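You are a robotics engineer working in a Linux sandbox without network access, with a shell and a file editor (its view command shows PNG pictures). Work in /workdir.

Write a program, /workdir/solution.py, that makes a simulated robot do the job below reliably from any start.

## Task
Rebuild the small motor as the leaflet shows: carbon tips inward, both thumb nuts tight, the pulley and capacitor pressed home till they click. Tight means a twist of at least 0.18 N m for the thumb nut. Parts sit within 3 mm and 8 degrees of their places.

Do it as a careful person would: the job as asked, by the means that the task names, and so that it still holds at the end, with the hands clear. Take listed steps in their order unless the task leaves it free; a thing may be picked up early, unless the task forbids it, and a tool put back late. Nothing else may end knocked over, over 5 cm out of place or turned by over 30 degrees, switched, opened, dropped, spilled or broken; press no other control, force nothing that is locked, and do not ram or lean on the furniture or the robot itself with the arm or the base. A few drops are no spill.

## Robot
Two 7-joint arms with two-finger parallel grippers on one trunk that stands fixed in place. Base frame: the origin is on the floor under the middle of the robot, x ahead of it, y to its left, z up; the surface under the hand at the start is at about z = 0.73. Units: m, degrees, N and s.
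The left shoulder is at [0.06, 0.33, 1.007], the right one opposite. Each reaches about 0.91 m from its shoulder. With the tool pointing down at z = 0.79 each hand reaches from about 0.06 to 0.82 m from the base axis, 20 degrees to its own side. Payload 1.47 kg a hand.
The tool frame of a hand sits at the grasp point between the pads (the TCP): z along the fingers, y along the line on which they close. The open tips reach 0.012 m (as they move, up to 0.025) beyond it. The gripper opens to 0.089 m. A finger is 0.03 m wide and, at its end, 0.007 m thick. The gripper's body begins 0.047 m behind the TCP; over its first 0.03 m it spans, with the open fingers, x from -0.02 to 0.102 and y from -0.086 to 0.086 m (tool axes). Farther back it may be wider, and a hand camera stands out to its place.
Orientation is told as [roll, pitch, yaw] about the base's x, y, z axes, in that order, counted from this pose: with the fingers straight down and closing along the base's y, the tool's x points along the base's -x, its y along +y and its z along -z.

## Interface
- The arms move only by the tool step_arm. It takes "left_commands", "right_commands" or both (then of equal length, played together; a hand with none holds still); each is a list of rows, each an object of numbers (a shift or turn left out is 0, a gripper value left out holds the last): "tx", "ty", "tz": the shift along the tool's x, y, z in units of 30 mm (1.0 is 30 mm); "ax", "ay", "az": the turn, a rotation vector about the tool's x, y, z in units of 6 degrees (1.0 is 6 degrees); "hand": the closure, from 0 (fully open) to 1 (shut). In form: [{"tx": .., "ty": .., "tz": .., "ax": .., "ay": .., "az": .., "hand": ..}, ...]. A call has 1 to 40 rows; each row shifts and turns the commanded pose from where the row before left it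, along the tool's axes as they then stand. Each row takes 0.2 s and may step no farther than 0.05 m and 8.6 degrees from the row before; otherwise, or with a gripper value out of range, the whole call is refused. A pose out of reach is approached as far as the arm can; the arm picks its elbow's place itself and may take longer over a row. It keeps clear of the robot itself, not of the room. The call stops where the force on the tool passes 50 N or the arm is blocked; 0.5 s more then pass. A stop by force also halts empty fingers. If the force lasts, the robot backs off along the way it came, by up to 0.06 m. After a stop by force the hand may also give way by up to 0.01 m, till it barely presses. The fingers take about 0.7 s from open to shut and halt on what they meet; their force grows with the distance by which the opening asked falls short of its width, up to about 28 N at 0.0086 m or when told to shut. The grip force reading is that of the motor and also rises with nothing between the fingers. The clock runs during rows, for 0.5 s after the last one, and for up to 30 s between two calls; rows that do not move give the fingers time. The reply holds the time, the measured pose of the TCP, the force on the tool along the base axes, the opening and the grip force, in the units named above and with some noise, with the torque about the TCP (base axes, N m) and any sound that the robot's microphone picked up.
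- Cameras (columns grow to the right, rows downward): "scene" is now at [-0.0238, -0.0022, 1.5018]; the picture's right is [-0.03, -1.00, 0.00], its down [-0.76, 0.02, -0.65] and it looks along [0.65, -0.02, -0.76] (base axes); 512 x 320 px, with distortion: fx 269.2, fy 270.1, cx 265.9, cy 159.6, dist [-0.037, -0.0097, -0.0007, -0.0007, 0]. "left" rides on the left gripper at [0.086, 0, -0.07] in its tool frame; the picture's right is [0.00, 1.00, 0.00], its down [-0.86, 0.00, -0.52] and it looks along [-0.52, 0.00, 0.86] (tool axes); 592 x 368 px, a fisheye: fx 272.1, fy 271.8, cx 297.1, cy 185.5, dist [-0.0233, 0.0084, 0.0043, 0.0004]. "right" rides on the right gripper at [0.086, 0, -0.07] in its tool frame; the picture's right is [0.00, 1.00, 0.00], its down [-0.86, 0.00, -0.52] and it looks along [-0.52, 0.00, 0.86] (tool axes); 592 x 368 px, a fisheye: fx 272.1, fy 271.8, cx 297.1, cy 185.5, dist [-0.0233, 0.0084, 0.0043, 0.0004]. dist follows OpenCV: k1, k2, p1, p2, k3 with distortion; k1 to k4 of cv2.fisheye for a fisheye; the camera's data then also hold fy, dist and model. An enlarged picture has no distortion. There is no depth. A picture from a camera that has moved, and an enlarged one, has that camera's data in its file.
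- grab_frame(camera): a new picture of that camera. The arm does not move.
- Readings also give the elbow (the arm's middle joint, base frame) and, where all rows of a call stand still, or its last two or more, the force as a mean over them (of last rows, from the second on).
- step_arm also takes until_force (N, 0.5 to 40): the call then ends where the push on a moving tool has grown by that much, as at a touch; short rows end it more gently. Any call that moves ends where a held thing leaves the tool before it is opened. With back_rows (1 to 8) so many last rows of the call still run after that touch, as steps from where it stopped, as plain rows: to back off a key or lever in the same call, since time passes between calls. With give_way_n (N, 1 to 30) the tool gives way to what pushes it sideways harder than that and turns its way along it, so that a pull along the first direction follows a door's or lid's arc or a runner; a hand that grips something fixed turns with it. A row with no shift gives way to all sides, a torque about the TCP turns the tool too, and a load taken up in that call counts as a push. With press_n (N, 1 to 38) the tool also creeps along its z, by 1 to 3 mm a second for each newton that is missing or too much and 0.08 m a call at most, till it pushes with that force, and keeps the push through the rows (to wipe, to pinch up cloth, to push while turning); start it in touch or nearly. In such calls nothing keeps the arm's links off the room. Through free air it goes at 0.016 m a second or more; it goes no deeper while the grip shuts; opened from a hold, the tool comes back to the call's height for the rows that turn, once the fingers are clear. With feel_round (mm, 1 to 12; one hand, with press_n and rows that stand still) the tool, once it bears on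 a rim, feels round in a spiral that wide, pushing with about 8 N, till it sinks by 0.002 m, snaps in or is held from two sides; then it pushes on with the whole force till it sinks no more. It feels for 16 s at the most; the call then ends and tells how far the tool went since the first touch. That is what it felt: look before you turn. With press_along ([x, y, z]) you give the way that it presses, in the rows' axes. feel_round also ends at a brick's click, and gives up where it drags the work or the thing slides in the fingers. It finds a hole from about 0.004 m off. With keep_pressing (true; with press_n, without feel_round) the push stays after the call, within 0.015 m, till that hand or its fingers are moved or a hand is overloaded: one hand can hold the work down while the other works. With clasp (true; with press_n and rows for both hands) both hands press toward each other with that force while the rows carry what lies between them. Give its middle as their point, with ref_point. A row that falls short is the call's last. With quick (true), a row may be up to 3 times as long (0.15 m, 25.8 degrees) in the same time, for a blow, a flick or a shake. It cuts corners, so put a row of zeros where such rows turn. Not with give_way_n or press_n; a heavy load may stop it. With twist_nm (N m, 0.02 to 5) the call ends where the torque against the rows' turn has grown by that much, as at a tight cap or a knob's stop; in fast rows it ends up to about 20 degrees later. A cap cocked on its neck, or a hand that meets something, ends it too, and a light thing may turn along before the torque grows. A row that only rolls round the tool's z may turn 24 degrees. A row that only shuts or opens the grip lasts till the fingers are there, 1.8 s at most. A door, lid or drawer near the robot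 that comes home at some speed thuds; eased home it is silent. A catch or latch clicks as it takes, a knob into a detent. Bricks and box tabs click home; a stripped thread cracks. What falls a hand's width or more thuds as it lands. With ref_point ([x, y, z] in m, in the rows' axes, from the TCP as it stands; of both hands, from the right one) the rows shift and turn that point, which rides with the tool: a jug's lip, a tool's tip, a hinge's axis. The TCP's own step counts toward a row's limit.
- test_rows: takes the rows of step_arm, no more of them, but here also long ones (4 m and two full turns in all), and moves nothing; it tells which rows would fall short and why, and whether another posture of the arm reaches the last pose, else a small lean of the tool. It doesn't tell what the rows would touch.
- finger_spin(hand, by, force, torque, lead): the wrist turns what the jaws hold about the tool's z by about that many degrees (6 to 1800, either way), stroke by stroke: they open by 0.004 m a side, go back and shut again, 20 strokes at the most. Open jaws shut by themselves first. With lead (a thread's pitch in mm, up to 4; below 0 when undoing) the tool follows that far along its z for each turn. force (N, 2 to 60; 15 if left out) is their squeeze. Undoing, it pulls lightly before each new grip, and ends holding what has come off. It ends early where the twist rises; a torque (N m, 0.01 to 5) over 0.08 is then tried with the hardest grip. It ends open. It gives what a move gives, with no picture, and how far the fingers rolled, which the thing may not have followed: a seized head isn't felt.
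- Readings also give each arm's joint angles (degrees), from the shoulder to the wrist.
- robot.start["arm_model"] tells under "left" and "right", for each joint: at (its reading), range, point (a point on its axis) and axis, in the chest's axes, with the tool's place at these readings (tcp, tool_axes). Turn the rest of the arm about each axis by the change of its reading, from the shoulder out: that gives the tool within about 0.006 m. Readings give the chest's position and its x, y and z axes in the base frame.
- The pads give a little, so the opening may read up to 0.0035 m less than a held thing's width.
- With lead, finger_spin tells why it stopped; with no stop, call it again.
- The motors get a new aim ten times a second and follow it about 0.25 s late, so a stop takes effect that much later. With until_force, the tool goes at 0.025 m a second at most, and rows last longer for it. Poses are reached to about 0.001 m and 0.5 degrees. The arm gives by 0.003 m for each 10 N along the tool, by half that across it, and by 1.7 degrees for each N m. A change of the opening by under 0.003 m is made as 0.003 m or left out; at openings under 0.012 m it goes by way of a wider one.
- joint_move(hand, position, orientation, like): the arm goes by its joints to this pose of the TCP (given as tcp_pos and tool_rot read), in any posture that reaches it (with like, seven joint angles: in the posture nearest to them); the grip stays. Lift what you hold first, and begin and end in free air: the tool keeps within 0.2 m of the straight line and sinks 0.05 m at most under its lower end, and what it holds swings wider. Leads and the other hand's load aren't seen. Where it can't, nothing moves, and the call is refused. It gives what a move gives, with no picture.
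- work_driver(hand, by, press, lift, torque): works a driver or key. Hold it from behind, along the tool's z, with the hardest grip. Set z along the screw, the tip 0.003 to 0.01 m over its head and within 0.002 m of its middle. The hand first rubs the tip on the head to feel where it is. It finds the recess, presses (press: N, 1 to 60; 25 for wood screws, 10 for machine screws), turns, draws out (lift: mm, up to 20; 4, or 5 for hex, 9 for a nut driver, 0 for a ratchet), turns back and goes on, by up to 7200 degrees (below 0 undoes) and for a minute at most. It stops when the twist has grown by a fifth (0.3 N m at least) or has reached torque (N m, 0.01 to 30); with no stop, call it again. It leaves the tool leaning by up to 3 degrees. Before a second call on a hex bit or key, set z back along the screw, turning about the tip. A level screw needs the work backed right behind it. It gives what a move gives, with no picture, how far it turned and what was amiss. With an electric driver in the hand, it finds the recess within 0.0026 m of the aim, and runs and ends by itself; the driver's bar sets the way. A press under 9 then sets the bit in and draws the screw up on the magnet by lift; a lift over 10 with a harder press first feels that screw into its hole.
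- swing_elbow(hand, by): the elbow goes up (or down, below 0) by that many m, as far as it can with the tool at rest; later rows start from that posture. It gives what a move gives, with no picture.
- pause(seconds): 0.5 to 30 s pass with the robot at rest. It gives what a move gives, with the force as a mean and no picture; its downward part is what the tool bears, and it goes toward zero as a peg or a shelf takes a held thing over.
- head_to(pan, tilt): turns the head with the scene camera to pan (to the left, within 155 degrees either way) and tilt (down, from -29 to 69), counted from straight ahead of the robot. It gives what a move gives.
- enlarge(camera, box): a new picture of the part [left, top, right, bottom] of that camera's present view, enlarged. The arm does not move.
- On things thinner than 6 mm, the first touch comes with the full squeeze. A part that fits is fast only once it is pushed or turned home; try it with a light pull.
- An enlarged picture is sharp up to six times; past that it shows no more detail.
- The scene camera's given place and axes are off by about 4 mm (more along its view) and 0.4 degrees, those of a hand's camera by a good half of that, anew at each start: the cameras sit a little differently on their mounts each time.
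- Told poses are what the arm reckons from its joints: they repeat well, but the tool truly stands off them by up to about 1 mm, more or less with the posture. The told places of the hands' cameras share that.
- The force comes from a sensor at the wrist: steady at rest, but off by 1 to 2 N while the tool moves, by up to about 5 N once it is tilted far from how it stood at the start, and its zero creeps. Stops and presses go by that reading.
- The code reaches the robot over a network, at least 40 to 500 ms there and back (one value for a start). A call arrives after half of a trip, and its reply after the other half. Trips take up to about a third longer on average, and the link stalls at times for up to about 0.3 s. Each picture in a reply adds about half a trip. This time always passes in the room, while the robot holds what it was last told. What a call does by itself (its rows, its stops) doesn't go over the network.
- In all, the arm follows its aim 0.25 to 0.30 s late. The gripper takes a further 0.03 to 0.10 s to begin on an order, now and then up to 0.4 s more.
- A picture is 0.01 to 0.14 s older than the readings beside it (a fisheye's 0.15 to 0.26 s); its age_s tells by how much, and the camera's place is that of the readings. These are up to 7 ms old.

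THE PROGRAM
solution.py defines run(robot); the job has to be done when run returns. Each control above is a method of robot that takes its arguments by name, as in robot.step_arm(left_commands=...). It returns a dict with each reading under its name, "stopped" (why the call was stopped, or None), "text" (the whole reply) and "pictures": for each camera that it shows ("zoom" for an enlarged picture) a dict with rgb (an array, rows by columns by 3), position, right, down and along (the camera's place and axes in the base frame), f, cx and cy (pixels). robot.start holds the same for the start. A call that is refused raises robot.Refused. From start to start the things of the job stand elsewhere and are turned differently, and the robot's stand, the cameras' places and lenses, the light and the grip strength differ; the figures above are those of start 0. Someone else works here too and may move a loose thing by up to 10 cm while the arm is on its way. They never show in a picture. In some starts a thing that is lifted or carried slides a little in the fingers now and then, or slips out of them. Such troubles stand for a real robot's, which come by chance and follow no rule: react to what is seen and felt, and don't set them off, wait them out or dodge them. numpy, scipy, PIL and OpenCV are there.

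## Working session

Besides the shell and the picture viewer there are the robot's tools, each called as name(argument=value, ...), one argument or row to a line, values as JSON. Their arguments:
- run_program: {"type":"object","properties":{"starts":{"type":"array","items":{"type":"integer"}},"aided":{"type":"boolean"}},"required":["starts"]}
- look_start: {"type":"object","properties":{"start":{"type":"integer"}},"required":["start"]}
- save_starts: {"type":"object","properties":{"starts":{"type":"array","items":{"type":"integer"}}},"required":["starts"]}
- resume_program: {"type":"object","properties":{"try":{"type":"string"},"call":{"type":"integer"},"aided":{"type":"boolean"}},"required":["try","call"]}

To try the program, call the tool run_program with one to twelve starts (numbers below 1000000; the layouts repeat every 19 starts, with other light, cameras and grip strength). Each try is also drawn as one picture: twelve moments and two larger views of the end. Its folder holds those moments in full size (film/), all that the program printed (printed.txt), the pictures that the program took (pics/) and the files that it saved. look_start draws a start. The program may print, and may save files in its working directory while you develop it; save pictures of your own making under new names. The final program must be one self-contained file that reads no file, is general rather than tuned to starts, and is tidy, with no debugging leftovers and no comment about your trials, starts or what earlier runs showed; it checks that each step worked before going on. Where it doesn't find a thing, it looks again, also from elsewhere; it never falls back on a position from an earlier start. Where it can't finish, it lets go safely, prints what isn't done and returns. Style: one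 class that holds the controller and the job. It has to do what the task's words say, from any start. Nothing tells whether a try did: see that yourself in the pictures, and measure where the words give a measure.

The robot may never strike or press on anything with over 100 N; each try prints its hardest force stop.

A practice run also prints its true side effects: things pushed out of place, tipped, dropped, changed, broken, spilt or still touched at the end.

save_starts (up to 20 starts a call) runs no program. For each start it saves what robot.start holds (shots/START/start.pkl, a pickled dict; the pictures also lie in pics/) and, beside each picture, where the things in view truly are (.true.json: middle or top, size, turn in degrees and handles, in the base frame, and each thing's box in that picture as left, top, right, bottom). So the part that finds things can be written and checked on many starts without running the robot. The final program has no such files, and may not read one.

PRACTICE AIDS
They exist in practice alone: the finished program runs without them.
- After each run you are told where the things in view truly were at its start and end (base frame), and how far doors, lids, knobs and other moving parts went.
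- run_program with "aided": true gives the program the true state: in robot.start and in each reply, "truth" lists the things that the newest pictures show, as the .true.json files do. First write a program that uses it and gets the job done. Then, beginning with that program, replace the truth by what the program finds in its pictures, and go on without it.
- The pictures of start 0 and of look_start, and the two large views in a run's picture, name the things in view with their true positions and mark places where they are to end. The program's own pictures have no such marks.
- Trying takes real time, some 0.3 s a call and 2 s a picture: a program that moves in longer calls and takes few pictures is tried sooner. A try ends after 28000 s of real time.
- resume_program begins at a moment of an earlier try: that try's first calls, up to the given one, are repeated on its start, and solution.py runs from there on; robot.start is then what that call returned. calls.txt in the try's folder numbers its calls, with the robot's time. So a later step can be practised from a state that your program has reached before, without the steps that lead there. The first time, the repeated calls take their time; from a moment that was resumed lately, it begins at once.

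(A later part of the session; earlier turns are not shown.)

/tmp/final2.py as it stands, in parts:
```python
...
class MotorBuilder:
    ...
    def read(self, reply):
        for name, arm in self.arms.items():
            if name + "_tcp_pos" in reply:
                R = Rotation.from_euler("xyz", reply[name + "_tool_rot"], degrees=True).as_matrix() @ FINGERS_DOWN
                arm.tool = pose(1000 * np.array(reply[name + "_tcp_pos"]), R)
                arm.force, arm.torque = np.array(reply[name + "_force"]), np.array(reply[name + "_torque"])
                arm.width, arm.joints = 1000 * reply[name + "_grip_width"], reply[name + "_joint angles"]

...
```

View /tmp/m.png

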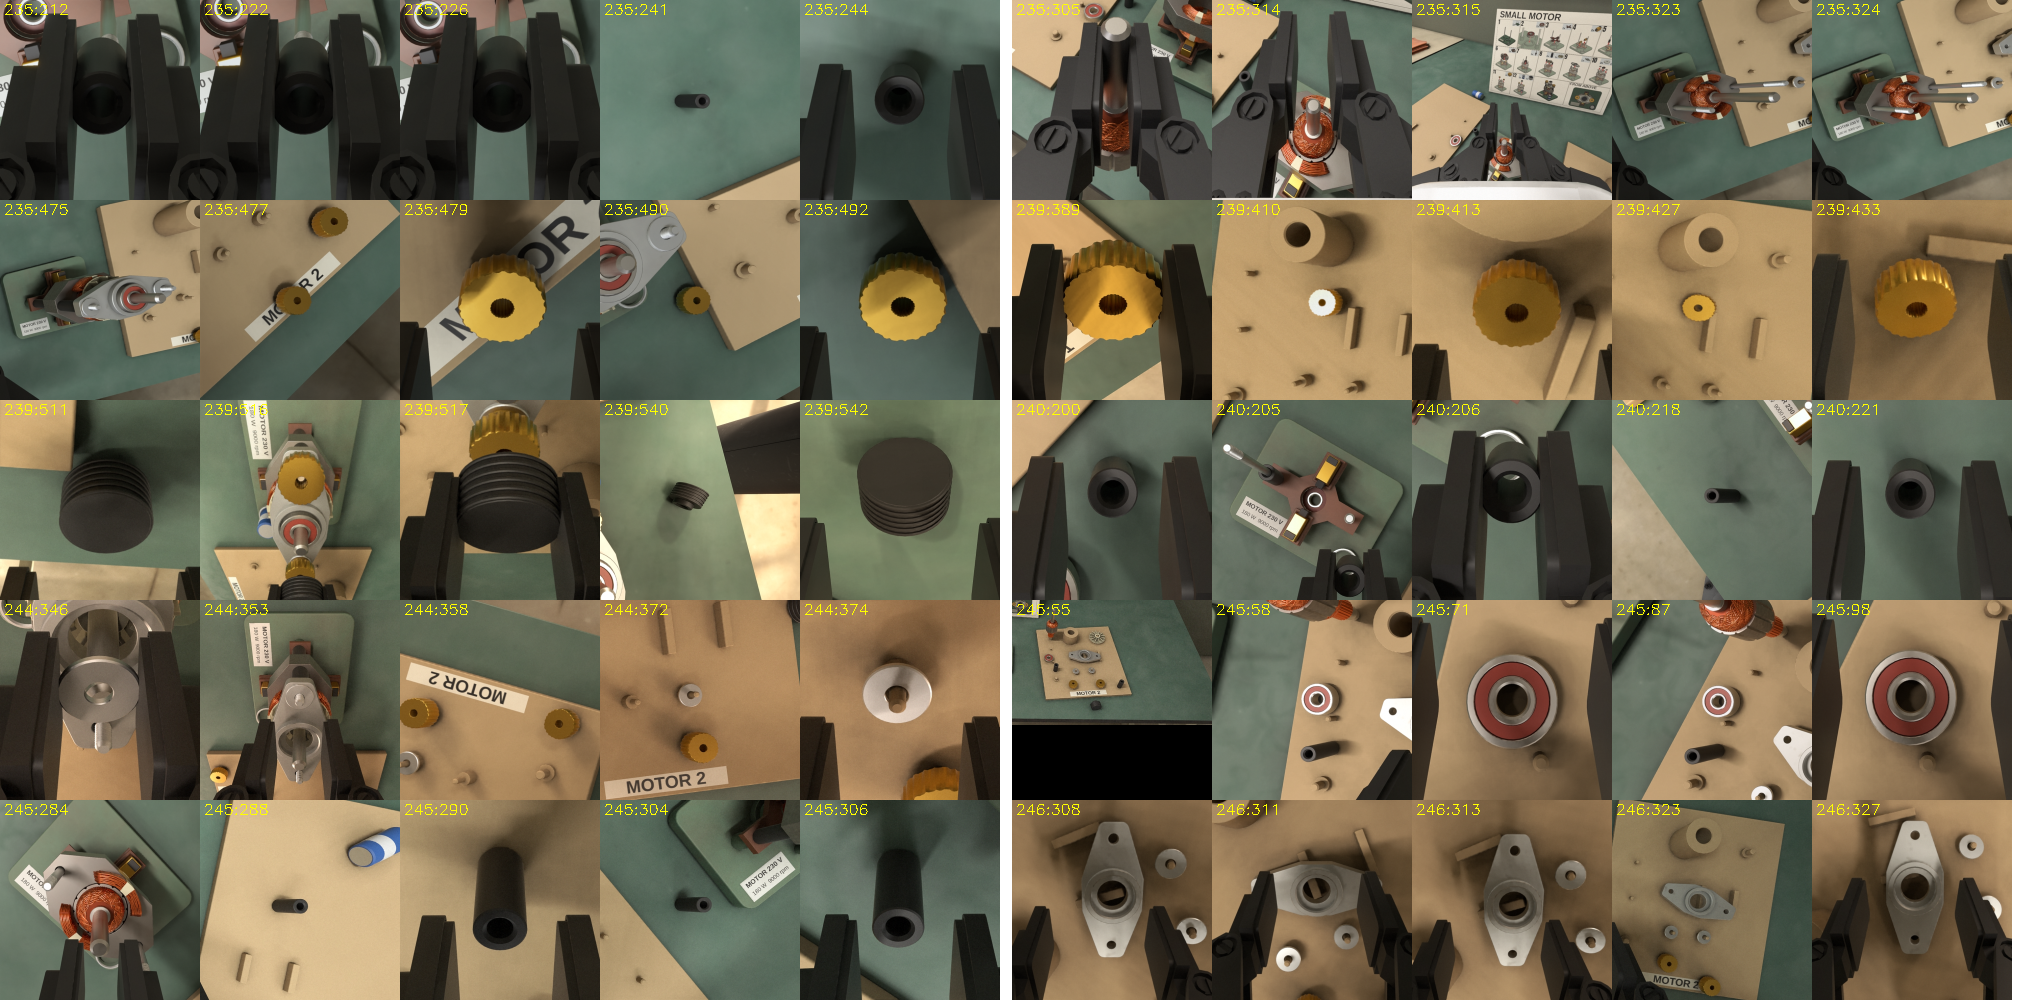

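```bash
cd /workdir; md5sum solution.py /tmp/final2.py runs/047_start246/solution.py; grep -nE "^(import|from) " solution.py; grep -nE "print\(|open\(|pickle|truth|^class |^def run|TODO|debug|trial" solution.py; grep -n "#" solution.py | cut -c1-170 | head -50; python -c "import ast;ast.parse(open('solution.py').read());print('parses')"
```

```text
6ec4e27433b171479a8de5487a4980d2  solution.py
6ec4e27433b171479a8de5487a4980d2  /tmp/final2.py
6ec4e27433b171479a8de5487a4980d2  runs/047_start246/solution.py
2:import contextlib
3:import functools
4:import itertools
5:from types import SimpleNamespace
7:import cv2
8:import numpy as np
9:from scipy import ndimage, optimize
10:from scipy.spatial.transform import Rotation
1385:class MotorBuilder:
2242:            print(f"Not done, because {trouble}. Still to fit: {', '.join(place.kind for place in self.to_do())}.")
2245:def run(robot):
16:# ---------------------------------------------------------------- geometry
82:# ---------------------------------------------------------------- shapes
83:# A shape is a list of features: convex solids, edges that show in pictures, and painted surface points.
85:# Each paint's mean and spread of log(red / green), log(blue / green) and log brightness, counted from the table's.
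253:# ---------------------------------------------------------------- pictures
482:# ---------------------------------------------------------------- the things of the job
483:# Each part has its origin in the middle of its underside and z up, as it sits in the motor.
484:# The base and the boards have theirs in the middle of the upper face, x to the right and y to the back.
616:# How a part can lie at rest, and after how many degrees about the upright it looks the same again.
617:# Perches are rests on a narrow side or on two rims: a fall may end so, and a part is turned over by way of one.
645:# ---------------------------------------------------------------- finding things
1008:# ---------------------------------------------------------------- the gripper and what it must clear
1012:MARGINS = (1.5, 4, 9, 45)   # by how much the layers of a height map are widened
1091:# ---------------------------------------------------------------- the arm's reach
1093:LONGEST = 645               # from the shoulder to the wrist joint
1094:SHORTEST = 200              # the same, seen from above
1134:    apart = norm((tools[..., :3, 3] - 200 * tools[..., :3, 2] - shoulder * (1, -1, 1))[..., :2])     # from the other shoulder
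1170:# ---------------------------------------------------------------- grasps
1194:# After how many degrees about its axis a part is as good as before, and the height of those that are alike both ways up.
1197:REGRASP = 5.0               # the cost of setting a part down to take it anew
1331:# ---------------------------------------------------------------- the job
1333:SAFE = TABLE + 172          # the hand and its load travel above this height
1335:PROBES = ((0, 0), (1.4, 0), (-1.4, 0), (0, 1.2), (0, -1.2), (2.7, 0), (-2.7, 0), (0, 0))   # where to try a part that balks
1337:MOST_SETBACKS = 9           # in one step
1338:SURE = 0.68                 # the score above which a find is taken for true
1417:    # ------------------------------------------------------------ moving
1536:    # ------------------------------------------------------------ looking
1850:    # ------------------------------------------------------------ planning
1913:    # ------------------------------------------------------------ handling
2079:        part.grip, eased = inverse(arm.tool) @ touched, arm.force[2]      # the pads may have slid along the part
2154:    # ------------------------------------------------------------ the whole job
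parses
```

```bash
cd /workdir && md5sum solution.py /tmp/final2.py && wc -l solution.py && python -c "import ast;ast.parse(open('solution.py').read());print('parses')" && grep -nE "^class |^def |open\(|truth|pickle|imwrite" solution.py | head -20
```

```text
6ec4e27433b171479a8de5487a4980d2  solution.py
6ec4e27433b171479a8de5487a4980d2  /tmp/final2.py
2246 solution.py
parses
18:def norm(v):
22:def unit(v):
27:def turn(axis, degrees):
31:def rotvec(R):
35:def angle_between(a, b):
39:def pose(position=(0, 0, 0), R=None):
47:def inverse(T):
51:def carry(T, points):
55:def shifted(T, by):
59:def nudged(T, step):
64:def difference(T, T0):
69:def aligning(a, b):
77:def tool_frame(yaw, lean):
99:def circle_points(r, at=(0, 0), n=16, start=0.0, end=360.0):
104:def rectangle(x0, x1, y0, y1):
108:def quartered(corners):
114:def at_height(points, z):
118:def line(p, q):
124:def rim(r, z, at=(0, 0), start=0.0, end=360.0):
130:def contour(polygon, z):
```

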